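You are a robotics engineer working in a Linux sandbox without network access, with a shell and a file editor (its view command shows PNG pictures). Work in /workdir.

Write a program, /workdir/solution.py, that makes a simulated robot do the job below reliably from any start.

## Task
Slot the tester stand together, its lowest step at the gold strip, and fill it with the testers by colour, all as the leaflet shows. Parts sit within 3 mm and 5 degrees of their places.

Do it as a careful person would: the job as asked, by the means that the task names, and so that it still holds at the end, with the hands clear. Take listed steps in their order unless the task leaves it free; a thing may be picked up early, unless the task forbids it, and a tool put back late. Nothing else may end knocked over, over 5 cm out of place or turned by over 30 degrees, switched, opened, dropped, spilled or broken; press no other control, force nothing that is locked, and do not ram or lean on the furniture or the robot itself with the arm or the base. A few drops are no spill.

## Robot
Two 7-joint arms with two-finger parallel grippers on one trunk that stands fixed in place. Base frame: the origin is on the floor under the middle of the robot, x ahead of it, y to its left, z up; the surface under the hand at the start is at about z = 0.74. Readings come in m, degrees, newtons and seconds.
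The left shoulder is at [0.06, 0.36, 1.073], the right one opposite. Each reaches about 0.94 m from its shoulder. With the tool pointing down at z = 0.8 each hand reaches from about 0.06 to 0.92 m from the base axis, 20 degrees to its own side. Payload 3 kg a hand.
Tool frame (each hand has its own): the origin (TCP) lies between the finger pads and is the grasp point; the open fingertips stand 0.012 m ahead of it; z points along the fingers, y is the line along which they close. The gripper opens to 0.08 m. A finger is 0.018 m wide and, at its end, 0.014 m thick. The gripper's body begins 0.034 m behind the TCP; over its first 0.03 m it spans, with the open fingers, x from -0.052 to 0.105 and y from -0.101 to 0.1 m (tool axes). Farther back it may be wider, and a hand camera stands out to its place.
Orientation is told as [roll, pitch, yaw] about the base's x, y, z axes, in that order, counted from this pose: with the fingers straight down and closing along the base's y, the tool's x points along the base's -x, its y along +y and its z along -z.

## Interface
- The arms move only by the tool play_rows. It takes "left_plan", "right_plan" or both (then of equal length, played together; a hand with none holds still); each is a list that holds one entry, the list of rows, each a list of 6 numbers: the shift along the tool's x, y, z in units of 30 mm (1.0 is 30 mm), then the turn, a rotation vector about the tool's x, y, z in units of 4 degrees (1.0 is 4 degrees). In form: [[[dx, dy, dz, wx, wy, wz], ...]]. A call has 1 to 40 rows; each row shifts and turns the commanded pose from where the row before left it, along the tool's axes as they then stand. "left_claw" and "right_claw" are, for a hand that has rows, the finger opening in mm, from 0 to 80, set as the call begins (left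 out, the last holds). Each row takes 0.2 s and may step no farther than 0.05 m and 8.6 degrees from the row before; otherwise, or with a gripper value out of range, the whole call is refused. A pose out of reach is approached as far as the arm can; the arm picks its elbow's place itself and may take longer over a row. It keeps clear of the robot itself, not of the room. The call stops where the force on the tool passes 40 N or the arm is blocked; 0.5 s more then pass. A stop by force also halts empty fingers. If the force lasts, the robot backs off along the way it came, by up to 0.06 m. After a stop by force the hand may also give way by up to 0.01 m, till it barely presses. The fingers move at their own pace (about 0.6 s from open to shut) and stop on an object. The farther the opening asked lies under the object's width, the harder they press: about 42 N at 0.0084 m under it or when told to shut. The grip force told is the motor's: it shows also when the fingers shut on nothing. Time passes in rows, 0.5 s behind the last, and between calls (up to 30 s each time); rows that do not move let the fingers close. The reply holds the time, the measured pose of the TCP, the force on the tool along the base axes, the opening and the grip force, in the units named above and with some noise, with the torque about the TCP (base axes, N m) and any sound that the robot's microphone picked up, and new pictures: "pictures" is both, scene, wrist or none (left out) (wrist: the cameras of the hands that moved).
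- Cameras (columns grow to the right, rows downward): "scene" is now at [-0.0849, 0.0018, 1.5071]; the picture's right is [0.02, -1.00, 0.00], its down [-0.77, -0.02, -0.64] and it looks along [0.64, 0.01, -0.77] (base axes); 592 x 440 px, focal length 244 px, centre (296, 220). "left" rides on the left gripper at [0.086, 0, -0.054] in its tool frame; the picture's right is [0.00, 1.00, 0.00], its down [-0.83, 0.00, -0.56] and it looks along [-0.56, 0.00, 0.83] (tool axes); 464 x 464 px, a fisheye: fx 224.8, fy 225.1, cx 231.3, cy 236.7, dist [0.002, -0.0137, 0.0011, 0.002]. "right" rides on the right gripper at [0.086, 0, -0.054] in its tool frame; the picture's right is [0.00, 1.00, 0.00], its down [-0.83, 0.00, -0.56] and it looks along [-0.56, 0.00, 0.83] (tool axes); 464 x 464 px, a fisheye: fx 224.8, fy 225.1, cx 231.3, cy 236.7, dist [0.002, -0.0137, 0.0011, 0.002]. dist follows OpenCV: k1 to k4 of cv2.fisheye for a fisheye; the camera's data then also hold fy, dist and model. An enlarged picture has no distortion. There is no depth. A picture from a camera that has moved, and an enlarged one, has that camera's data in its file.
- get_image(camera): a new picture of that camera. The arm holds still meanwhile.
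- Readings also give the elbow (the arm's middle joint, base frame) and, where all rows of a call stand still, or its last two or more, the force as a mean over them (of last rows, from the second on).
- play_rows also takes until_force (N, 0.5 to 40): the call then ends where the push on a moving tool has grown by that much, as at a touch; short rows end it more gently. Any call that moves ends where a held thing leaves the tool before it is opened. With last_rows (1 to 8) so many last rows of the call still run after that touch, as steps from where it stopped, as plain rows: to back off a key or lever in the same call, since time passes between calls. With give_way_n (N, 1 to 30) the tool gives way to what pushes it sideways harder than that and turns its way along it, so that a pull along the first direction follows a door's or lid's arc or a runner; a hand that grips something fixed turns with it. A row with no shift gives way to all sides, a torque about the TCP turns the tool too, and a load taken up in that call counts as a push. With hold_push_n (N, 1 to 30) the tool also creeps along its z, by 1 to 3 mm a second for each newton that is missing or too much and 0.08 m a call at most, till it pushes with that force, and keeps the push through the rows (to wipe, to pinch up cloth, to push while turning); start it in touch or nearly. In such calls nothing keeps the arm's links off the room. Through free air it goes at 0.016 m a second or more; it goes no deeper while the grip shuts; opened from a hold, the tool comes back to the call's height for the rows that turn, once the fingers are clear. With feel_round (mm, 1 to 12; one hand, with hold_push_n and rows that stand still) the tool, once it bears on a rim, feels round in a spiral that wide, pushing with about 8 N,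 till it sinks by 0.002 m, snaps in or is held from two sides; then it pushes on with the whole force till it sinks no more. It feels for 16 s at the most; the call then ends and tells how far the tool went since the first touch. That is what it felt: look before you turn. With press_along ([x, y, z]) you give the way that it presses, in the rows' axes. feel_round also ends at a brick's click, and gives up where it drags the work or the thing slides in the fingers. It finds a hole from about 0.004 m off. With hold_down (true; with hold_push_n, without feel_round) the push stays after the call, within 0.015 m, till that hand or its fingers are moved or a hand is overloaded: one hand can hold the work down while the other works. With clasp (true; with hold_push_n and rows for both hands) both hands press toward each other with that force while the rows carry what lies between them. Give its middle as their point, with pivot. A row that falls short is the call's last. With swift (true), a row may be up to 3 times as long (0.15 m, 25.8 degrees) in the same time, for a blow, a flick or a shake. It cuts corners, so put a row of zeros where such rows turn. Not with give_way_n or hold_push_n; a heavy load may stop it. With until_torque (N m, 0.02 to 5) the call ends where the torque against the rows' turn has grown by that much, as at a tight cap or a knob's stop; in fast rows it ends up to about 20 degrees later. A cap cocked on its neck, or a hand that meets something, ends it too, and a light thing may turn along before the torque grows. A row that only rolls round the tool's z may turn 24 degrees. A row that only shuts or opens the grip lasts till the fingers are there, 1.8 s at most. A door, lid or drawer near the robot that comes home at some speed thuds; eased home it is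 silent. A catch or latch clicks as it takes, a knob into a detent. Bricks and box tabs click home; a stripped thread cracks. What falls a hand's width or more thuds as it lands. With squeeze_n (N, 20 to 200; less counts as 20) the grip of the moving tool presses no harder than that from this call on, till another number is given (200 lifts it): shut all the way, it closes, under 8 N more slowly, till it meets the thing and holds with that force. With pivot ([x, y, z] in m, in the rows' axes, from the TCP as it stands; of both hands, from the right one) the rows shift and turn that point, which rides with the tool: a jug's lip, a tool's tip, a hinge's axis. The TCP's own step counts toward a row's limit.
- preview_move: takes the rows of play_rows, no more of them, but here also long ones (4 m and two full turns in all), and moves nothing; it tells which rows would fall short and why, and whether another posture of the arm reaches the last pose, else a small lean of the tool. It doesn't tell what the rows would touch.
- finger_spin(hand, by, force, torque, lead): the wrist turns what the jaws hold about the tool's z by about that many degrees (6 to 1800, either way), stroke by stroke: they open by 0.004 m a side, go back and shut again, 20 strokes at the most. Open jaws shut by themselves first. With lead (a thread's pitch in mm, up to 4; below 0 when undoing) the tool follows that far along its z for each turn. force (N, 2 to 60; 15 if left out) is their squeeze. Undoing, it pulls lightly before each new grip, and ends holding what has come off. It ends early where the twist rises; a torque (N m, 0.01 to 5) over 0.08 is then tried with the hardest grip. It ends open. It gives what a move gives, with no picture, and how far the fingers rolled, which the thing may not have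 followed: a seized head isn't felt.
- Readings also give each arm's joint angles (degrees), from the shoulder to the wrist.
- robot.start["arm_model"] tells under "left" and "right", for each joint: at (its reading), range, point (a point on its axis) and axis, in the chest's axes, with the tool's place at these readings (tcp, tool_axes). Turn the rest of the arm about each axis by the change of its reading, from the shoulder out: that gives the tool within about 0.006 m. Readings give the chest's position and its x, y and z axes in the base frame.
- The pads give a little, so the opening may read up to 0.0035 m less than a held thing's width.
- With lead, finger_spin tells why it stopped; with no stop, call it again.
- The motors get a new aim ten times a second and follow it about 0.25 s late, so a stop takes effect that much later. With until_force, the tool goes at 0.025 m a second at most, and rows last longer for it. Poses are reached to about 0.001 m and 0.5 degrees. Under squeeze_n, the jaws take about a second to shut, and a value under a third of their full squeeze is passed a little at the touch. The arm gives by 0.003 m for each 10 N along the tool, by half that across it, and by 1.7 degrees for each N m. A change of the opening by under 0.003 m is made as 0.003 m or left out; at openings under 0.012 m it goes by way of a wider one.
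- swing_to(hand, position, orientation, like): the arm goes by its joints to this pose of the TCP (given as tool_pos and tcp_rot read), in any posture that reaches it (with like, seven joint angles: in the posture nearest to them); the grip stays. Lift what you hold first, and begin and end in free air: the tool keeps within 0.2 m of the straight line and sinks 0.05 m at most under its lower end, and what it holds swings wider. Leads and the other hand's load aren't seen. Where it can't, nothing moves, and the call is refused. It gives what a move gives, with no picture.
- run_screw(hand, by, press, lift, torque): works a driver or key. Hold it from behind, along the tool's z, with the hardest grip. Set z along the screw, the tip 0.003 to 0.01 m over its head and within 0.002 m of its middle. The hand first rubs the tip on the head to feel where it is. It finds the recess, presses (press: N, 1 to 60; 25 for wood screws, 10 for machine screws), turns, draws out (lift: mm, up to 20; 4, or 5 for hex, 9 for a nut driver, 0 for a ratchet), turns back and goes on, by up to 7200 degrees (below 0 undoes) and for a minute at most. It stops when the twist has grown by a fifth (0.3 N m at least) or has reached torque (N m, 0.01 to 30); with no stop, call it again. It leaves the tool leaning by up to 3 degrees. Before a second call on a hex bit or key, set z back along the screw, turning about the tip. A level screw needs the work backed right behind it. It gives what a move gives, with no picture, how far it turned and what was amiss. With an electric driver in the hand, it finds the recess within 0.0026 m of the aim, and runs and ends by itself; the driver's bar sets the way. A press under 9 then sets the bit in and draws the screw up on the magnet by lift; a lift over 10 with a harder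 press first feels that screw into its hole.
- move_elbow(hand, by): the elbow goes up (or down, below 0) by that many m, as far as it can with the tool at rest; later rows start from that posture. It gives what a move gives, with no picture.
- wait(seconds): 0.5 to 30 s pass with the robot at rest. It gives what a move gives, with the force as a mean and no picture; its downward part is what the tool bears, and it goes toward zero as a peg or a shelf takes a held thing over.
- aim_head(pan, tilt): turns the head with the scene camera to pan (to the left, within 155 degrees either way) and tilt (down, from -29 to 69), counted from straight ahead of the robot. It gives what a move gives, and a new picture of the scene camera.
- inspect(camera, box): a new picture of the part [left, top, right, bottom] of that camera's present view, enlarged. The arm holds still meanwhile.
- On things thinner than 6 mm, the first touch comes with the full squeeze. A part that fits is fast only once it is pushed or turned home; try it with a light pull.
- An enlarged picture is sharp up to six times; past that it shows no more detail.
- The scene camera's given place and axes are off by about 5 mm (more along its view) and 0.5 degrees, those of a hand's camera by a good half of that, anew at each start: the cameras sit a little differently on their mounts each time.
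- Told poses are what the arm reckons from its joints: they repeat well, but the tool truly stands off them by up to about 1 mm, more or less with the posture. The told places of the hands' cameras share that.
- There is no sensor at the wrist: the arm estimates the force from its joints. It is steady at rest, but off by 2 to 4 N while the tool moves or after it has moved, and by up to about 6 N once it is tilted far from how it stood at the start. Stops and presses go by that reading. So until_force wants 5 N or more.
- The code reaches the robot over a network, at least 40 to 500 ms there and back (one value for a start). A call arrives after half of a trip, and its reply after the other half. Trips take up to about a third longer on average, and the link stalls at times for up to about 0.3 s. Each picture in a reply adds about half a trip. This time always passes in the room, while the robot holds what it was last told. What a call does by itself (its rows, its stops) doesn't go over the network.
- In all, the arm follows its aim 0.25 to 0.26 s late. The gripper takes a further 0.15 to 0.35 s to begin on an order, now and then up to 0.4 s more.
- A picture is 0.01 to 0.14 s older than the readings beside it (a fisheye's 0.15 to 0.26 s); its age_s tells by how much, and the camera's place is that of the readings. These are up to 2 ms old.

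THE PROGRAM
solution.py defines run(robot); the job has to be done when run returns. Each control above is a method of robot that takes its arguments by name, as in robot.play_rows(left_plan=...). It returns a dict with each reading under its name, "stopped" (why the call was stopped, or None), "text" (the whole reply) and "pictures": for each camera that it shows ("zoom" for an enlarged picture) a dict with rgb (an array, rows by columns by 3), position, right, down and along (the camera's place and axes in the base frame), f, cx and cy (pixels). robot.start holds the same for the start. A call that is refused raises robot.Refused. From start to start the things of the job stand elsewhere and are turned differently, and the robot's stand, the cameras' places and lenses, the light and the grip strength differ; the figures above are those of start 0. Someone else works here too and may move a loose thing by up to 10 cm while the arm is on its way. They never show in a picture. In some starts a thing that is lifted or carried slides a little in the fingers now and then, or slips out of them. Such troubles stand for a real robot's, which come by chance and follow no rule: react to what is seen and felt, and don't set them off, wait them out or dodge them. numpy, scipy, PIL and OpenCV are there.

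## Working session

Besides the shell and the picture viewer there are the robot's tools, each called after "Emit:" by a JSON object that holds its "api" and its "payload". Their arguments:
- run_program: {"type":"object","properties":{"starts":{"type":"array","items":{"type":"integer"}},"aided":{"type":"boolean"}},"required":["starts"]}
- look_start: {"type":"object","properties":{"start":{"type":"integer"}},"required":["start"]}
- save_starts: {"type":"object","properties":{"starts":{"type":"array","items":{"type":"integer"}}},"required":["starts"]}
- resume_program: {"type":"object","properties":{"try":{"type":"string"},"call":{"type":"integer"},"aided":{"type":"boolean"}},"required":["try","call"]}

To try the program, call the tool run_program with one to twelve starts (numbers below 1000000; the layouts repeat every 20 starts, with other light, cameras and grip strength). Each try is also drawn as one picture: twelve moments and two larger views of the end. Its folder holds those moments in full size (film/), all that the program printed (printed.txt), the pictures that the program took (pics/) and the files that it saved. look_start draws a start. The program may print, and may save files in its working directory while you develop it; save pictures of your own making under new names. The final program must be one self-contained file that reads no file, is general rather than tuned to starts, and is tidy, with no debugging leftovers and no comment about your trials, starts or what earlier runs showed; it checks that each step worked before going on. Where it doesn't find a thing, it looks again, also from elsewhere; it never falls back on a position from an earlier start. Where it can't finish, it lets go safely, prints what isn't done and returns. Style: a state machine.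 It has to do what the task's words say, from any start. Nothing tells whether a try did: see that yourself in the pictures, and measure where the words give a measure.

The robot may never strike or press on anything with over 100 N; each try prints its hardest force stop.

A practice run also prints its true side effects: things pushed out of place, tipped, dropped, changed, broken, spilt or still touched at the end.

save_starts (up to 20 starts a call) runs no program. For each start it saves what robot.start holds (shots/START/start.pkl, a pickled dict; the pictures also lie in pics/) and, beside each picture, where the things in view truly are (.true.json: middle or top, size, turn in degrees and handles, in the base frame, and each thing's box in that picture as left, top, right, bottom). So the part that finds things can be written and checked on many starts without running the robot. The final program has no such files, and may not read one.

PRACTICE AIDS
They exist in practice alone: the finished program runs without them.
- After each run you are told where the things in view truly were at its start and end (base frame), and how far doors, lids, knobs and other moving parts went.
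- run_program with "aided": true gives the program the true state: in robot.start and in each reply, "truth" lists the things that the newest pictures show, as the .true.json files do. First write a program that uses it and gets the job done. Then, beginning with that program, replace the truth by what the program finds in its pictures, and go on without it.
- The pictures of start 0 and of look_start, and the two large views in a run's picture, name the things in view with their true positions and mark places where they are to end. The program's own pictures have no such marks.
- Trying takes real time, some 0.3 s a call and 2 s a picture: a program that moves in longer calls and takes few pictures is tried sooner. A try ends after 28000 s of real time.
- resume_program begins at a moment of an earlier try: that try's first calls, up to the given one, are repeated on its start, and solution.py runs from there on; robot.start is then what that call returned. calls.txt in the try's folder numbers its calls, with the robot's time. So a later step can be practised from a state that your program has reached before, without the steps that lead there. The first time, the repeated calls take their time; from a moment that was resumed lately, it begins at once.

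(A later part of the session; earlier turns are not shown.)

Emit:
{"api": "run_program", "payload": {"starts": [436,437,438,439,440,441,442,443,444,445,446,447]}}

```text
start 436: the program ran to its end; ended at 974 s after 456 calls; force stops 0; side effects: none; picture: runs/068_start436/film.png
truly, at the start (base frame, m): stand plinth middle [0.768, 0.037, 0.753], turned -180.0 degrees; stepped cheek middle [0.704, -0.12, 0.82], turned -2.0 degrees; stepped cheek middle [0.702, -0.17, 0.82], turned -2.0 degrees; cross brace middle [0.701, -0.22, 0.766], turned -2.0 degrees; header sign middle [0.699, -0.27, 0.801], turned -2.0 degrees; tester pot middle [0.556, -0.395, 0.76], turned 82.0 degrees; tester pot middle [0.468, 0.466, 0.76], turned 118.0 degrees; tester pot middle [0.484, -0.215, 0.76], turned -113.0 degrees; pot shelf middle [0.619, 0.317, 0.746], turned 4.0 degrees; tester dropper middle [0.459, 0.318, 0.784], turned 90.0 degrees; tester dropper middle [0.755, -0.406, 0.784], turned 74.0 degrees; tester dropper middle [0.524, -0.011, 0.784], turned -178.0 degrees; tester dropper middle [0.464, -0.328, 0.784], turned -68.0 degrees; bottle shelf middle [0.658, 0.207, 0.746], turned 6.0 degrees; tester spray middle [0.578, 0.064, 0.784], turned -34.0 degrees; tester spray middle [0.579, -0.045, 0.784], turned 157.0 degrees
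truly, at the end (base frame, m): stand plinth middle [0.691, 0.037, 0.753], turned -179.0 degrees; stepped cheek middle [0.799, 0.033, 0.826], turned -89.0 degrees; stepped cheek middle [0.583, 0.029, 0.826], turned -89.0 degrees; cross brace middle [0.691, 0.026, 0.797], turned 1.0 degrees; header sign middle [0.693, -0.055, 0.92], turned 1.0 degrees; tester pot middle [0.755, 0.105, 0.81], turned 83.0 degrees; tester pot middle [0.69, 0.104, 0.81], turned 146.0 degrees; tester pot middle [0.627, 0.103, 0.81], turned -115.0 degrees; pot shelf middle [0.69, 0.104, 0.792], turned 1.0 degrees; tester dropper middle [0.766, 0.047, 0.866], turned 151.0 degrees; tester dropper middle [0.717, 0.047, 0.866], turned -66.0 degrees; tester dropper middle [0.666, 0.045, 0.866], turned 109.0 degrees; tester dropper middle [0.616, 0.044, 0.866], turned -55.0 degrees; bottle shelf middle [0.691, 0.046, 0.824], turned 1.0 degrees; tester spray middle [0.767, -0.01, 0.898], turned -78.0 degrees; tester spray middle [0.717, -0.011, 0.898], turned -160.0 degrees
The stand is built and filled.

start 437: the program ran to its end; ended at 826 s after 411 calls; force stops 0; side effects: none; picture: runs/068_start437/film.png
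truly, at the start (base frame, m): stand plinth middle [0.503, -0.039, 0.753], turned -94.0 degrees; stepped cheek middle [0.602, -0.226, 0.82], turned -1.0 degrees; stepped cheek middle [0.601, -0.276, 0.82], turned -1.0 degrees; cross brace middle [0.6, -0.326, 0.766], turned -1.0 degrees; header sign middle [0.6, -0.376, 0.801], turned -1.0 degrees; tester pot middle [0.328, -0.224, 0.76], turned 41.0 degrees; tester pot middle [0.268, 0.221, 0.76], turned 18.0 degrees; tester pot middle [0.354, -0.375, 0.76], turned -47.0 degrees; pot shelf middle [0.471, 0.265, 0.746], turned 3.0 degrees; tester dropper middle [0.29, 0.123, 0.784], turned 20.0 degrees; tester dropper middle [0.387, -0.3, 0.784], turned 150.0 degrees; tester dropper middle [0.295, 0.35, 0.784], turned -6.0 degrees; tester dropper middle [0.258, -0.144, 0.784], turned 39.0 degrees; bottle shelf middle [0.471, 0.184, 0.746], turned 0.0 degrees; tester spray middle [0.291, -0.043, 0.784], turned -90.0 degrees; tester spray middle [0.341, -0.445, 0.784], turned -4.0 degrees
truly, at the end (base frame, m): stand plinth middle [0.502, -0.039, 0.753], turned -94.0 degrees; stepped cheek middle [0.516, 0.068, 0.826], turned -4.0 degrees; stepped cheek middle [0.5, -0.147, 0.826], turned -4.0 degrees; cross brace middle [0.513, -0.04, 0.797], turned 86.0 degrees; header sign middle [0.594, -0.046, 0.92], turned 86.0 degrees; tester pot middle [0.44, 0.029, 0.81], turned 52.0 degrees; tester pot middle [0.435, -0.034, 0.81], turned -52.0 degrees; tester pot middle [0.431, -0.099, 0.81], turned 171.0 degrees; pot shelf middle [0.435, -0.034, 0.792], turned -94.0 degrees; tester dropper middle [0.498, 0.037, 0.866], turned -14.0 degrees; tester dropper middle [0.494, -0.014, 0.866], turned -37.0 degrees; tester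 dropper middle [0.491, -0.064, 0.866], turned 155.0 degrees; tester dropper middle [0.488, -0.114, 0.866], turned 78.0 degrees; bottle shelf middle [0.55, -0.043, 0.856], turned 86.0 degrees; tester spray middle [0.556, 0.033, 0.898], turned 86.0 degrees; tester spray middle [0.552, -0.018, 0.898], turned -143.0 degrees
The stand is built and filled.

start 438: the program ran to its end; ended at 759 s after 388 calls; force stops 0; side effects: none; picture: runs/068_start438/film.png
truly, at the start (base frame, m): stand plinth middle [0.611, 0.053, 0.753], turned -91.0 degrees; stepped cheek middle [0.599, -0.161, 0.82], turned 5.0 degrees; stepped cheek middle [0.603, -0.211, 0.82], turned 5.0 degrees; cross brace middle [0.607, -0.261, 0.766], turned 5.0 degrees; header sign middle [0.611, -0.31, 0.801], turned 5.0 degrees; tester pot middle [0.379, -0.019, 0.76], turned -38.0 degrees; tester pot middle [0.425, 0.202, 0.76], turned -33.0 degrees; tester pot middle [0.393, -0.205, 0.76], turned -125.0 degrees; pot shelf middle [0.603, 0.349, 0.746], turned 2.0 degrees; tester dropper middle [0.359, 0.268, 0.784], turned 36.0 degrees; tester dropper middle [0.458, -0.38, 0.784], turned 132.0 degrees; tester dropper middle [0.425, 0.341, 0.784], turned 88.0 degrees; tester dropper middle [0.374, -0.113, 0.784], turned 41.0 degrees; bottle shelf middle [0.613, 0.259, 0.746], turned 0.0 degrees; tester spray middle [0.441, 0.28, 0.784], turned 103.0 degrees; tester spray middle [0.37, 0.127, 0.784], turned 140.0 degrees
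truly, at the end (base frame, m): stand plinth middle [0.611, 0.053, 0.753], turned -91.0 degrees; stepped cheek middle [0.618, 0.161, 0.826], turned -1.0 degrees; stepped cheek middle [0.615, -0.055, 0.826], turned -1.0 degrees; cross brace middle [0.621, 0.053, 0.797], turned -91.0 degrees; header sign middle [0.703, 0.052, 0.92], turned 89.0 degrees; tester pot middle [0.545, 0.118, 0.81], turned -24.0 degrees; tester pot middle [0.543, 0.054, 0.81], turned 143.0 degrees; tester pot middle [0.543, -0.011, 0.81], turned 66.0 degrees; pot shelf middle [0.544, 0.054, 0.792], turned 89.0 degrees; tester dropper middle [0.602, 0.128, 0.866], turned -100.0 degrees; tester dropper middle [0.601, 0.078, 0.866], turned 7.0 degrees; tester dropper middle [0.6, 0.028, 0.866], turned -96.0 degrees; tester dropper middle [0.599, -0.022, 0.866], turned 67.0 degrees; bottle shelf middle [0.659, 0.052, 0.856], turned 89.0 degrees; tester spray middle [0.661, 0.126, 0.898], turned -93.0 degrees; tester spray middle [0.66, 0.077, 0.898], turned -11.0 degrees
The stand is built and filled.

start 439: the program ran to its end; ended at 702 s after 398 calls; force stops 0; side effects: none; picture: runs/068_start439/film.png
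truly, at the start (base frame, m): stand plinth middle [0.615, -0.019, 0.753], turned -174.0 degrees; stepped cheek middle [0.666, -0.229, 0.82], turned -14.0 degrees; stepped cheek middle [0.654, -0.277, 0.82], turned -14.0 degrees; cross brace middle [0.641, -0.326, 0.766], turned -14.0 degrees; header sign middle [0.629, -0.374, 0.801], turned -14.0 degrees; tester pot middle [0.398, -0.136, 0.76], turned 6.0 degrees; tester pot middle [0.416, 0.016, 0.76], turned -90.0 degrees; tester pot middle [0.342, -0.062, 0.76], turned -79.0 degrees; pot shelf middle [0.559, 0.32, 0.746], turned -2.0 degrees; tester dropper middle [0.401, 0.388, 0.784], turned 81.0 degrees; tester dropper middle [0.352, -0.405, 0.784], turned -149.0 degrees; tester dropper middle [0.402, 0.45, 0.784], turned -168.0 degrees; tester dropper middle [0.423, -0.278, 0.784], turned -61.0 degrees; bottle shelf middle [0.556, 0.221, 0.746], turned 3.0 degrees; tester spray middle [0.399, 0.125, 0.784], turned -10.0 degrees; tester spray middle [0.349, 0.201, 0.784], turned 22.0 degrees
truly, at the end (base frame, m): stand plinth middle [0.615, -0.019, 0.753], turned -174.0 degrees; stepped cheek middle [0.723, -0.012, 0.826], turned -84.0 degrees; stepped cheek middle [0.508, -0.035, 0.826], turned -84.0 degrees; cross brace middle [0.616, -0.028, 0.797], turned -174.0 degrees; header sign middle [0.625, -0.11, 0.92], turned 6.0 degrees; tester pot middle [0.672, 0.055, 0.81], turned -62.0 degrees; tester pot middle [0.608, 0.048, 0.81], turned -161.0 degrees; tester pot middle [0.545, 0.041, 0.81], turned -46.0 degrees; pot shelf middle [0.608, 0.049, 0.792], turned 6.0 degrees; tester dropper middle [0.689, 0.0, 0.866], turned 118.0 degrees; tester dropper middle [0.639, -0.005, 0.866], turned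 -10.0 degrees; tester dropper middle [0.59, -0.011, 0.866], turned -102.0 degrees; tester dropper middle [0.54, -0.016, 0.866], turned -43.0 degrees; bottle shelf middle [0.621, -0.066, 0.856], turned 6.0 degrees; tester spray middle [0.695, -0.059, 0.898], turned 71.0 degrees; tester spray middle [0.646, -0.064, 0.898], turned 89.0 degrees
The stand is built and filled.

start 440: the program ran to its end; ended at 804 s after 434 calls; force stops 0; side effects: none; picture: runs/068_start440/film.png
truly, at the start (base frame, m): stand plinth middle [0.588, -0.025, 0.753], turned -7.0 degrees; stepped cheek middle [0.635, -0.192, 0.82], turned 0.0 degrees; stepped cheek middle [0.634, -0.242, 0.82], turned 0.0 degrees; cross brace middle [0.634, -0.292, 0.766], turned 0.0 degrees; header sign middle [0.634, -0.342, 0.801], turned 0.0 degrees; tester pot middle [0.379, -0.223, 0.76], turned 20.0 degrees; tester pot middle [0.343, 0.102, 0.76], turned 78.0 degrees; tester pot middle [0.343, -0.374, 0.76], turned -153.0 degrees; pot shelf middle [0.561, 0.3, 0.746], turned 3.0 degrees; tester dropper middle [0.482, 0.5, 0.784], turned 134.0 degrees; tester dropper middle [0.405, -0.32, 0.784], turned -160.0 degrees; tester dropper middle [0.408, 0.093, 0.784], turned 99.0 degrees; tester dropper middle [0.409, -0.04, 0.784], turned -175.0 degrees; bottle shelf middle [0.566, 0.216, 0.746], turned 0.0 degrees; tester spray middle [0.394, 0.018, 0.784], turned -60.0 degrees; tester spray middle [0.588, -0.447, 0.784], turned 37.0 degrees
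truly, at the end (base frame, m): stand plinth middle [0.588, -0.025, 0.753], turned -7.0 degrees; stepped cheek middle [0.482, -0.007, 0.826], turned 83.0 degrees; stepped cheek middle [0.696, -0.034, 0.826], turned 83.0 degrees; cross brace middle [0.589, -0.015, 0.797], turned -7.0 degrees; header sign middle [0.6, 0.066, 0.92], turned 173.0 degrees; tester pot middle [0.517, -0.085, 0.81], turned -77.0 degrees; tester pot middle [0.58, -0.093, 0.81], turned 85.0 degrees; tester pot middle [0.644, -0.1, 0.81], turned 137.0 degrees; pot shelf middle [0.58, -0.093, 0.792], turned -7.0 degrees; tester dropper middle [0.513, -0.027, 0.866], turned -92.0 degrees; tester dropper middle [0.562, -0.033, 0.866], turned 118.0 degrees; tester dropper middle [0.612, -0.039, 0.866], turned 180.0 degrees; tester dropper middle [0.661, -0.046, 0.866], turned -141.0 degrees; bottle shelf middle [0.595, 0.022, 0.856], turned -7.0 degrees; tester spray middle [0.52, 0.032, 0.898], turned 7.0 degrees; tester spray middle [0.57, 0.025, 0.898], turned 29.0 degrees
The stand is built and filled.

start 441: the program ran to its end; ended at 876 s after 440 calls; force stops 0; side effects: none; picture: runs/068_start441/film.png
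truly, at the start (base frame, m): stand plinth middle [0.722, 0.112, 0.753], turned -92.0 degrees; stepped cheek middle [0.706, -0.13, 0.82], turned 16.0 degrees; stepped cheek middle [0.719, -0.178, 0.82], turned 16.0 degrees; cross brace middle [0.733, -0.226, 0.766], turned 16.0 degrees; header sign middle [0.747, -0.274, 0.801], turned 16.0 degrees; tester pot middle [0.528, 0.037, 0.76], turned -57.0 degrees; tester pot middle [0.433, 0.261, 0.76], turned 125.0 degrees; tester pot middle [0.461, -0.334, 0.76], turned -69.0 degrees; pot shelf middle [0.695, 0.416, 0.746], turned 1.0 degrees; tester dropper middle [0.779, 0.581, 0.784], turned -26.0 degrees; tester dropper middle [0.5, -0.138, 0.784], turned -74.0 degrees; tester dropper middle [0.473, -0.027, 0.784], turned -34.0 degrees; tester dropper middle [0.423, 0.359, 0.784], turned 79.0 degrees; bottle shelf middle [0.691, 0.312, 0.746], turned 2.0 degrees; tester spray middle [0.614, 0.581, 0.784], turned 174.0 degrees; tester spray middle [0.441, -0.208, 0.784], turned -9.0 degrees
truly, at the end (base frame, m): stand plinth middle [0.665, 0.114, 0.753], turned -91.0 degrees; stepped cheek middle [0.672, 0.221, 0.826], turned -1.0 degrees; stepped cheek middle [0.668, 0.005, 0.826], turned -1.0 degrees; cross brace middle [0.675, 0.113, 0.797], turned 89.0 degrees; header sign middle [0.757, 0.112, 0.92], turned 89.0 degrees; tester pot middle [0.598, 0.179, 0.81], turned -73.0 degrees; tester pot middle [0.597, 0.114, 0.81], turned -59.0 degrees; tester pot middle [0.595, 0.05, 0.81], turned 153.0 degrees; pot shelf middle [0.597, 0.114, 0.792], turned 89.0 degrees; tester dropper middle [0.656, 0.189, 0.866], turned -26.0 degrees; tester dropper middle [0.655, 0.139, 0.866], turned -48.0 degrees; tester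 dropper middle [0.655, 0.088, 0.866], turned -23.0 degrees; tester dropper middle [0.654, 0.038, 0.866], turned -89.0 degrees; bottle shelf middle [0.655, 0.114, 0.824], turned 89.0 degrees; tester spray middle [0.715, 0.188, 0.898], turned -111.0 degrees; tester spray middle [0.714, 0.137, 0.898], turned -133.0 degrees
The stand is built and filled.

start 442: the program ran to its end; ended at 653 s after 394 calls; force stops 0; side effects: none; picture: runs/068_start442/film.png
truly, at the start (base frame, m): stand plinth middle [0.591, 0.016, 0.753], turned -101.0 degrees; stepped cheek middle [0.59, -0.181, 0.82], turned 2.0 degrees; stepped cheek middle [0.592, -0.231, 0.82], turned 2.0 degrees; cross brace middle [0.594, -0.281, 0.766], turned 2.0 degrees; header sign middle [0.596, -0.331, 0.801], turned 2.0 degrees; tester pot middle [0.433, -0.407, 0.76], turned -12.0 degrees; tester pot middle [0.34, 0.242, 0.76], turned -74.0 degrees; tester pot middle [0.373, -0.21, 0.76], turned 105.0 degrees; pot shelf middle [0.589, 0.322, 0.746], turned -1.0 degrees; tester dropper middle [0.413, 0.209, 0.784], turned -92.0 degrees; tester dropper middle [0.642, -0.395, 0.784], turned -61.0 degrees; tester dropper middle [0.346, -0.117, 0.784], turned 28.0 degrees; tester dropper middle [0.413, -0.121, 0.784], turned 5.0 degrees; bottle shelf middle [0.589, 0.222, 0.746], turned 2.0 degrees; tester spray middle [0.41, -0.046, 0.784], turned -177.0 degrees; tester spray middle [0.513, -0.436, 0.784], turned -116.0 degrees
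truly, at the end (base frame, m): stand plinth middle [0.591, 0.016, 0.753], turned -101.0 degrees; stepped cheek middle [0.618, 0.121, 0.826], turned -11.0 degrees; stepped cheek middle [0.574, -0.091, 0.826], turned -11.0 degrees; cross brace middle [0.601, 0.014, 0.797], turned -102.0 degrees; header sign middle [0.681, -0.003, 0.92], turned 78.0 degrees; tester pot middle [0.538, 0.092, 0.81], turned -131.0 degrees; tester pot middle [0.525, 0.029, 0.81], turned -89.0 degrees; tester pot middle [0.512, -0.033, 0.81], turned -105.0 degrees; pot shelf middle [0.525, 0.029, 0.792], turned 78.0 degrees; tester dropper middle [0.596, 0.092, 0.866], turned 91.0 degrees; tester dropper middle [0.586, 0.042, 0.866], turned -136.0 degrees; tester dropper middle [0.576, -0.007, 0.866], turned 104.0 degrees; tester dropper middle [0.567, -0.056, 0.866], turned 4.0 degrees; bottle shelf middle [0.639, 0.006, 0.856], turned 78.0 degrees; tester spray middle [0.653, 0.08, 0.898], turned -110.0 degrees; tester spray middle [0.644, 0.031, 0.898], turned 157.0 degrees
The stand is built and filled.

start 443: the program ran to its end; ended at 764 s after 419 calls; force stops 0; side effects: none; picture: runs/068_start443/film.png
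truly, at the start (base frame, m): stand plinth middle [0.606, 0.054, 0.753], turned 82.0 degrees; stepped cheek middle [0.585, -0.135, 0.82], turned 0.0 degrees; stepped cheek middle [0.585, -0.185, 0.82], turned 0.0 degrees; cross brace middle [0.585, -0.235, 0.766], turned 0.0 degrees; header sign middle [0.585, -0.285, 0.801], turned 0.0 degrees; tester pot middle [0.366, -0.243, 0.76], turned 164.0 degrees; tester pot middle [0.414, 0.079, 0.76], turned 178.0 degrees; tester pot middle [0.397, -0.157, 0.76], turned -120.0 degrees; pot shelf middle [0.578, 0.356, 0.746], turned -2.0 degrees; tester dropper middle [0.402, 0.31, 0.784], turned -134.0 degrees; tester dropper middle [0.412, -0.337, 0.784], turned -33.0 degrees; tester dropper middle [0.361, -0.091, 0.784], turned -93.0 degrees; tester dropper middle [0.431, -0.042, 0.784], turned 69.0 degrees; bottle shelf middle [0.566, 0.257, 0.746], turned -4.0 degrees; tester spray middle [0.409, 0.016, 0.784], turned 133.0 degrees; tester spray middle [0.624, -0.36, 0.784], turned -43.0 degrees
truly, at the end (base frame, m): stand plinth middle [0.607, 0.054, 0.753], turned 83.0 degrees; stepped cheek middle [0.588, -0.052, 0.826], turned 173.0 degrees; stepped cheek middle [0.616, 0.162, 0.826], turned 173.0 degrees; cross brace middle [0.597, 0.055, 0.797], turned -97.0 degrees; header sign middle [0.516, 0.066, 0.92], turned -98.0 degrees; tester pot middle [0.667, -0.018, 0.81], turned 160.0 degrees; tester pot middle [0.675, 0.045, 0.81], turned -12.0 degrees; tester pot middle [0.683, 0.109, 0.81], turned -115.0 degrees; pot shelf middle [0.675, 0.045, 0.792], turned -98.0 degrees; tester dropper middle [0.609, -0.021, 0.866], turned -126.0 degrees; tester dropper middle [0.615, 0.029, 0.866], turned -46.0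 degrees; tester dropper middle [0.62, 0.078, 0.866], turned 174.0 degrees; tester dropper middle [0.627, 0.127, 0.866], turned -76.0 degrees; bottle shelf middle [0.618, 0.053, 0.824], turned -97.0 degrees; tester spray middle [0.55, -0.013, 0.898], turned -70.0 degrees; tester spray middle [0.557, 0.036, 0.898], turned -34.0 degrees
The stand is built and filled.

start 444: the program ran to its end; ended at 153 s after 90 calls; force stops 0; side effects: none; picture: runs/068_start444/film.png
truly, at the start (base frame, m): stand plinth middle [0.592, -0.071, 0.753], turned -86.0 degrees; stepped cheek middle [0.632, -0.265, 0.82], turned -1.0 degrees; stepped cheek middle [0.631, -0.315, 0.82], turned -1.0 degrees; cross brace middle [0.629, -0.365, 0.766], turned -1.0 degrees; header sign middle [0.628, -0.415, 0.801], turned -1.0 degrees; tester pot middle [0.422, -0.031, 0.76], turned 132.0 degrees; tester pot middle [0.355, 0.161, 0.76], turned -76.0 degrees; tester pot middle [0.347, -0.376, 0.76], turned 179.0 degrees; pot shelf middle [0.604, 0.214, 0.746], turned 0.0 degrees; tester dropper middle [0.401, 0.284, 0.784], turned -179.0 degrees; tester dropper middle [0.407, -0.422, 0.784], turned -167.0 degrees; tester dropper middle [0.33, -0.268, 0.784], turned 80.0 degrees; tester dropper middle [0.373, 0.098, 0.784], turned -157.0 degrees; bottle shelf middle [0.567, 0.128, 0.746], turned -2.0 degrees; tester spray middle [0.424, -0.296, 0.784], turned 43.0 degrees; tester spray middle [0.353, -0.158, 0.784], turned 22.0 degrees
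truly, at the end (base frame, m): stand plinth middle [0.592, -0.071, 0.753], turned -86.0 degrees; stepped cheek middle [0.59, 0.036, 0.826], turned 4.0 degrees; stepped cheek middle [0.605, -0.179, 0.826], turned 4.0 degrees; cross brace middle [0.629, -0.365, 0.766], turned -1.0 degrees; header sign middle [0.6, -0.439, 0.761], turned 1.0 degrees; tester pot middle [0.422, -0.031, 0.76], turned 132.0 degrees; tester pot middle [0.355, 0.161, 0.76], turned -76.0 degrees; tester pot middle [0.347, -0.376, 0.76], turned 179.0 degrees; pot shelf middle [0.604, 0.214, 0.746], turned 0.0 degrees; tester dropper middle [0.401, 0.284, 0.784], turned -179.0 degrees; tester dropper middle [0.407, -0.422, 0.784], turned -167.0 degrees; tester dropper middle [0.33, -0.268, 0.784], turned 80.0 degrees; tester dropper middle [0.373, 0.098, 0.784], turned -157.0 degrees; bottle shelf middle [0.567, 0.128, 0.746], turned -2.0 degrees; tester spray middle [0.424, -0.296, 0.784], turned 43.0 degrees; tester spray middle [0.353, -0.158, 0.784], turned 22.0 degrees
Not done: cross brace, pot shelf, middle shelf, top shelf, header sign, pink spray, purple spray, teal spray, black spray, brown dropper, red dropper, orange dropper, blue dropper, white pot, yellow pot, green pot

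start 445: the program ran to its end; ended at 824 s after 452 calls; force stops 0; side effects: none; picture: runs/068_start445/film.png
truly, at the start (base frame, m): stand plinth middle [0.597, 0.009, 0.753], turned -97.0 degrees; stepped cheek middle [0.617, -0.207, 0.82], turned 3.0 degrees; stepped cheek middle [0.619, -0.257, 0.82], turned 3.0 degrees; cross brace middle [0.621, -0.307, 0.766], turned 3.0 degrees; header sign middle [0.624, -0.357, 0.801], turned 3.0 degrees; tester pot middle [0.418, -0.169, 0.76], turned 30.0 degrees; tester pot middle [0.471, 0.387, 0.76], turned -69.0 degrees; tester pot middle [0.43, -0.333, 0.76], turned 40.0 degrees; pot shelf middle [0.58, 0.306, 0.746], turned -1.0 degrees; tester dropper middle [0.375, 0.309, 0.784], turned 77.0 degrees; tester dropper middle [0.374, -0.233, 0.784], turned 12.0 degrees; tester dropper middle [0.379, 0.141, 0.784], turned 161.0 degrees; tester dropper middle [0.405, -0.053, 0.784], turned -148.0 degrees; bottle shelf middle [0.586, 0.216, 0.746], turned -6.0 degrees; tester spray middle [0.329, 0.001, 0.784], turned -26.0 degrees; tester spray middle [0.328, -0.108, 0.784], turned 114.0 degrees
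truly, at the end (base frame, m): stand plinth middle [0.597, 0.009, 0.753], turned -96.0 degrees; stepped cheek middle [0.614, 0.116, 0.826], turned -6.0 degrees; stepped cheek middle [0.59, -0.099, 0.826], turned -6.0 degrees; cross brace middle [0.607, 0.008, 0.797], turned 84.0 degrees; header sign middle [0.689, -0.001, 0.92], turned 84.0 degrees; tester pot middle [0.538, 0.08, 0.81], turned -141.0 degrees; tester pot middle [0.53, 0.017, 0.81], turned 128.0 degrees; tester pot middle [0.523, -0.048, 0.81], turned -119.0 degrees; pot shelf middle [0.53, 0.016, 0.792], turned 84.0 degrees; tester dropper middle [0.595, 0.085, 0.866], turned -79.0 degrees; tester dropper middle [0.59, 0.034, 0.866], turned -175.0 degrees; tester dropper middle [0.584, -0.015, 0.866], turned 151.0 degrees; tester dropper middle [0.579, -0.065, 0.866], turned -67.0 degrees; bottle shelf middle [0.645, 0.003, 0.856], turned 84.0 degrees; tester spray middle [0.654, 0.077, 0.898], turned 147.0 degrees; tester spray middle [0.649, 0.028, 0.898], turned -162.0 degrees
The stand is built and filled.

start 446: the program ran to its end; ended at 815 s after 448 calls; force stops 1, the hardest at 40 N; side effects: none; picture: runs/068_start446/film.png
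truly, at the start (base frame, m): stand plinth middle [0.676, -0.07, 0.753], turned -176.0 degrees; stepped cheek middle [0.596, -0.249, 0.82], turned 5.0 degrees; stepped cheek middle [0.601, -0.299, 0.82], turned 5.0 degrees; cross brace middle [0.605, -0.349, 0.766], turned 5.0 degrees; header sign middle [0.609, -0.399, 0.801], turned 5.0 degrees; tester pot middle [0.314, -0.109, 0.76], turned -36.0 degrees; tester pot middle [0.423, 0.025, 0.76], turned -53.0 degrees; tester pot middle [0.343, -0.305, 0.76], turned 130.0 degrees; pot shelf middle [0.504, 0.468, 0.746], turned 178.0 degrees; tester dropper middle [0.353, 0.165, 0.784], turned 56.0 degrees; tester dropper middle [0.549, -0.478, 0.784], turned -56.0 degrees; tester dropper middle [0.367, 0.335, 0.784], turned 57.0 degrees; tester dropper middle [0.385, -0.162, 0.784], turned 161.0 degrees; bottle shelf middle [0.532, 0.187, 0.746], turned 13.0 degrees; tester spray middle [0.566, 0.097, 0.784], turned 72.0 degrees; tester spray middle [0.391, -0.048, 0.784], turned -102.0 degrees
truly, at the end (base frame, m): stand plinth middle [0.656, -0.055, 0.753], turned -176.0 degrees; stepped cheek middle [0.764, -0.051, 0.826], turned -86.0 degrees; stepped cheek middle [0.549, -0.068, 0.826], turned -86.0 degrees; cross brace middle [0.657, -0.064, 0.797], turned -176.0 degrees; header sign middle [0.663, -0.146, 0.92], turned 4.0 degrees; tester pot middle [0.714, 0.018, 0.81], turned -17.0 degrees; tester pot middle [0.65, 0.013, 0.81], turned -52.0 degrees; tester pot middle [0.586, 0.008, 0.81], turned 136.0 degrees; pot shelf middle [0.65, 0.013, 0.792], turned -176.0 degrees; tester dropper middle [0.729, -0.038, 0.866], turned 162.0 degrees; tester dropper middle [0.68, -0.042, 0.866], turned 156.0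 degrees; tester dropper middle [0.63, -0.046, 0.866], turned 149.0 degrees; tester dropper middle [0.58, -0.05, 0.866], turned 162.0 degrees; bottle shelf middle [0.655, -0.045, 0.824], turned 4.0 degrees; tester spray middle [0.735, -0.097, 0.898], turned 62.0 degrees; tester spray middle [0.685, -0.1, 0.898], turned -97.0 degrees
The stand is built and filled.

start 447: the program ran to its end; ended at 800 s after 447 calls; force stops 0; side effects: none; picture: runs/068_start447/film.png
truly, at the start (base frame, m): stand plinth middle [0.738, 0.064, 0.753], turned -105.0 degrees; stepped cheek middle [0.807, -0.163, 0.82], turned -4.0 degrees; stepped cheek middle [0.803, -0.213, 0.82], turned -4.0 degrees; cross brace middle [0.8, -0.262, 0.766], turned -4.0 degrees; header sign middle [0.796, -0.312, 0.801], turned -4.0 degrees; tester pot middle [0.512, -0.166, 0.76], turned -174.0 degrees; tester pot middle [0.62, 0.466, 0.76], turned 97.0 degrees; tester pot middle [0.597, -0.199, 0.76], turned 18.0 degrees; pot shelf middle [0.695, 0.359, 0.746], turned 3.0 degrees; tester dropper middle [0.515, 0.023, 0.784], turned 33.0 degrees; tester dropper middle [0.479, -0.316, 0.784], turned -100.0 degrees; tester dropper middle [0.5, 0.399, 0.784], turned -58.0 degrees; tester dropper middle [0.499, -0.058, 0.784], turned 74.0 degrees; bottle shelf middle [0.719, 0.279, 0.746], turned -2.0 degrees; tester spray middle [0.481, 0.275, 0.784], turned 23.0 degrees; tester spray middle [0.496, 0.189, 0.784], turned 140.0 degrees
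truly, at the end (base frame, m): stand plinth middle [0.683, 0.045, 0.753], turned -104.0 degrees; stepped cheek middle [0.715, 0.148, 0.826], turned -14.0 degrees; stepped cheek middle [0.662, -0.061, 0.826], turned -14.0 degrees; cross brace middle [0.694, 0.042, 0.797], turned 76.0 degrees; header sign middle [0.773, 0.023, 0.92], turned 76.0 degrees; tester pot middle [0.634, 0.123, 0.81], turned 97.0 degrees; tester pot middle [0.618, 0.061, 0.81], turned 169.0 degrees; tester pot middle [0.603, 0.0, 0.81], turned -59.0 degrees; pot shelf middle [0.618, 0.062, 0.792], turned 76.0 degrees; tester dropper middle [0.692, 0.119, 0.866], turned 93.0 degrees; tester dropper middle [0.679, 0.071, 0.866], turned 139.0 degrees; tester dropper middle [0.667, 0.022, 0.866], turned 30.0 degrees; tester dropper middle [0.655, -0.026, 0.866], turned 72.0 degrees; bottle shelf middle [0.674, 0.047, 0.824], turned 76.0 degrees; tester spray middle [0.749, 0.105, 0.898], turned 128.0 degrees; tester spray middle [0.736, 0.057, 0.898], turned -130.0 degrees
The stand is built and filled.
```

```bash
cd /workdir; cat runs/068_start444/printed.txt; cut -c1-170 runs/068_start444/calls.txt | tail -45; ls runs/068_start444/pics | tail -30
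```

```text
Not done: cross brace, pot shelf, middle shelf, top shelf, header sign, pink spray, purple spray, teal spray, black spray, brown dropper, red dropper, orange dropper, blue dropper, white pot, yellow pot, green pot
46 89.5 s inspect
47 91.1 s play_rows
48 93.8 s swing_to
49 95.8 s play_rows
50 97.2 s play_rows
51 99.3 s play_rows
52 100.6 s play_rows
53 101.9 s play_rows
54 102.8 s play_rows
55 104.3 s swing_to
56 105.3 s play_rows
57 106.6 s play_rows
58 106.9 s inspect
59 108.8 s play_rows
60 110.2 s play_rows
61 111.3 s play_rows
62 112.5 s play_rows
63 112.8 s inspect
64 114.6 s play_rows
65 117.0 s play_rows
66 118.1 s play_rows
67 119.2 s play_rows
68 119.5 s inspect
69 121.5 s play_rows
70 123.1 s play_rows
71 124.4 s play_rows
72 124.7 s inspect
73 126.2 s play_rows
74 127.8 s swing_to
75 129.1 s play_rows
76 130.4 s play_rows
77 132.5 s play_rows
78 133.8 s play_rows
79 135.0 s play_rows
80 137.1 s play_rows
81 138.8 s wait
82 139.7 s play_rows
83 140.5 s play_rows
84 142.8 s swing_to
85 143.9 s play_rows
86 147.2 s swing_to
87 148.3 s play_rows
88 151.1 s swing_to
89 152.2 s aim_head
90 152.5 s inspect
074_zoom.json
074_zoom.png
077_right.json
077_right.png
079_left.json
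079_left.png
080_zoom.json
080_zoom.png
083_right.json
083_right.png
085_left.json
085_left.png
086_zoom.json
086_zoom.png
088_right.json
088_right.png
089_left.json
089_left.png
091_zoom.json
091_zoom.png
094_right.json
094_right.png
106_right.json
106_right.png
109_right.json
109_right.png
111_scene.json
111_scene.png
112_zoom.json
112_zoom.png
```

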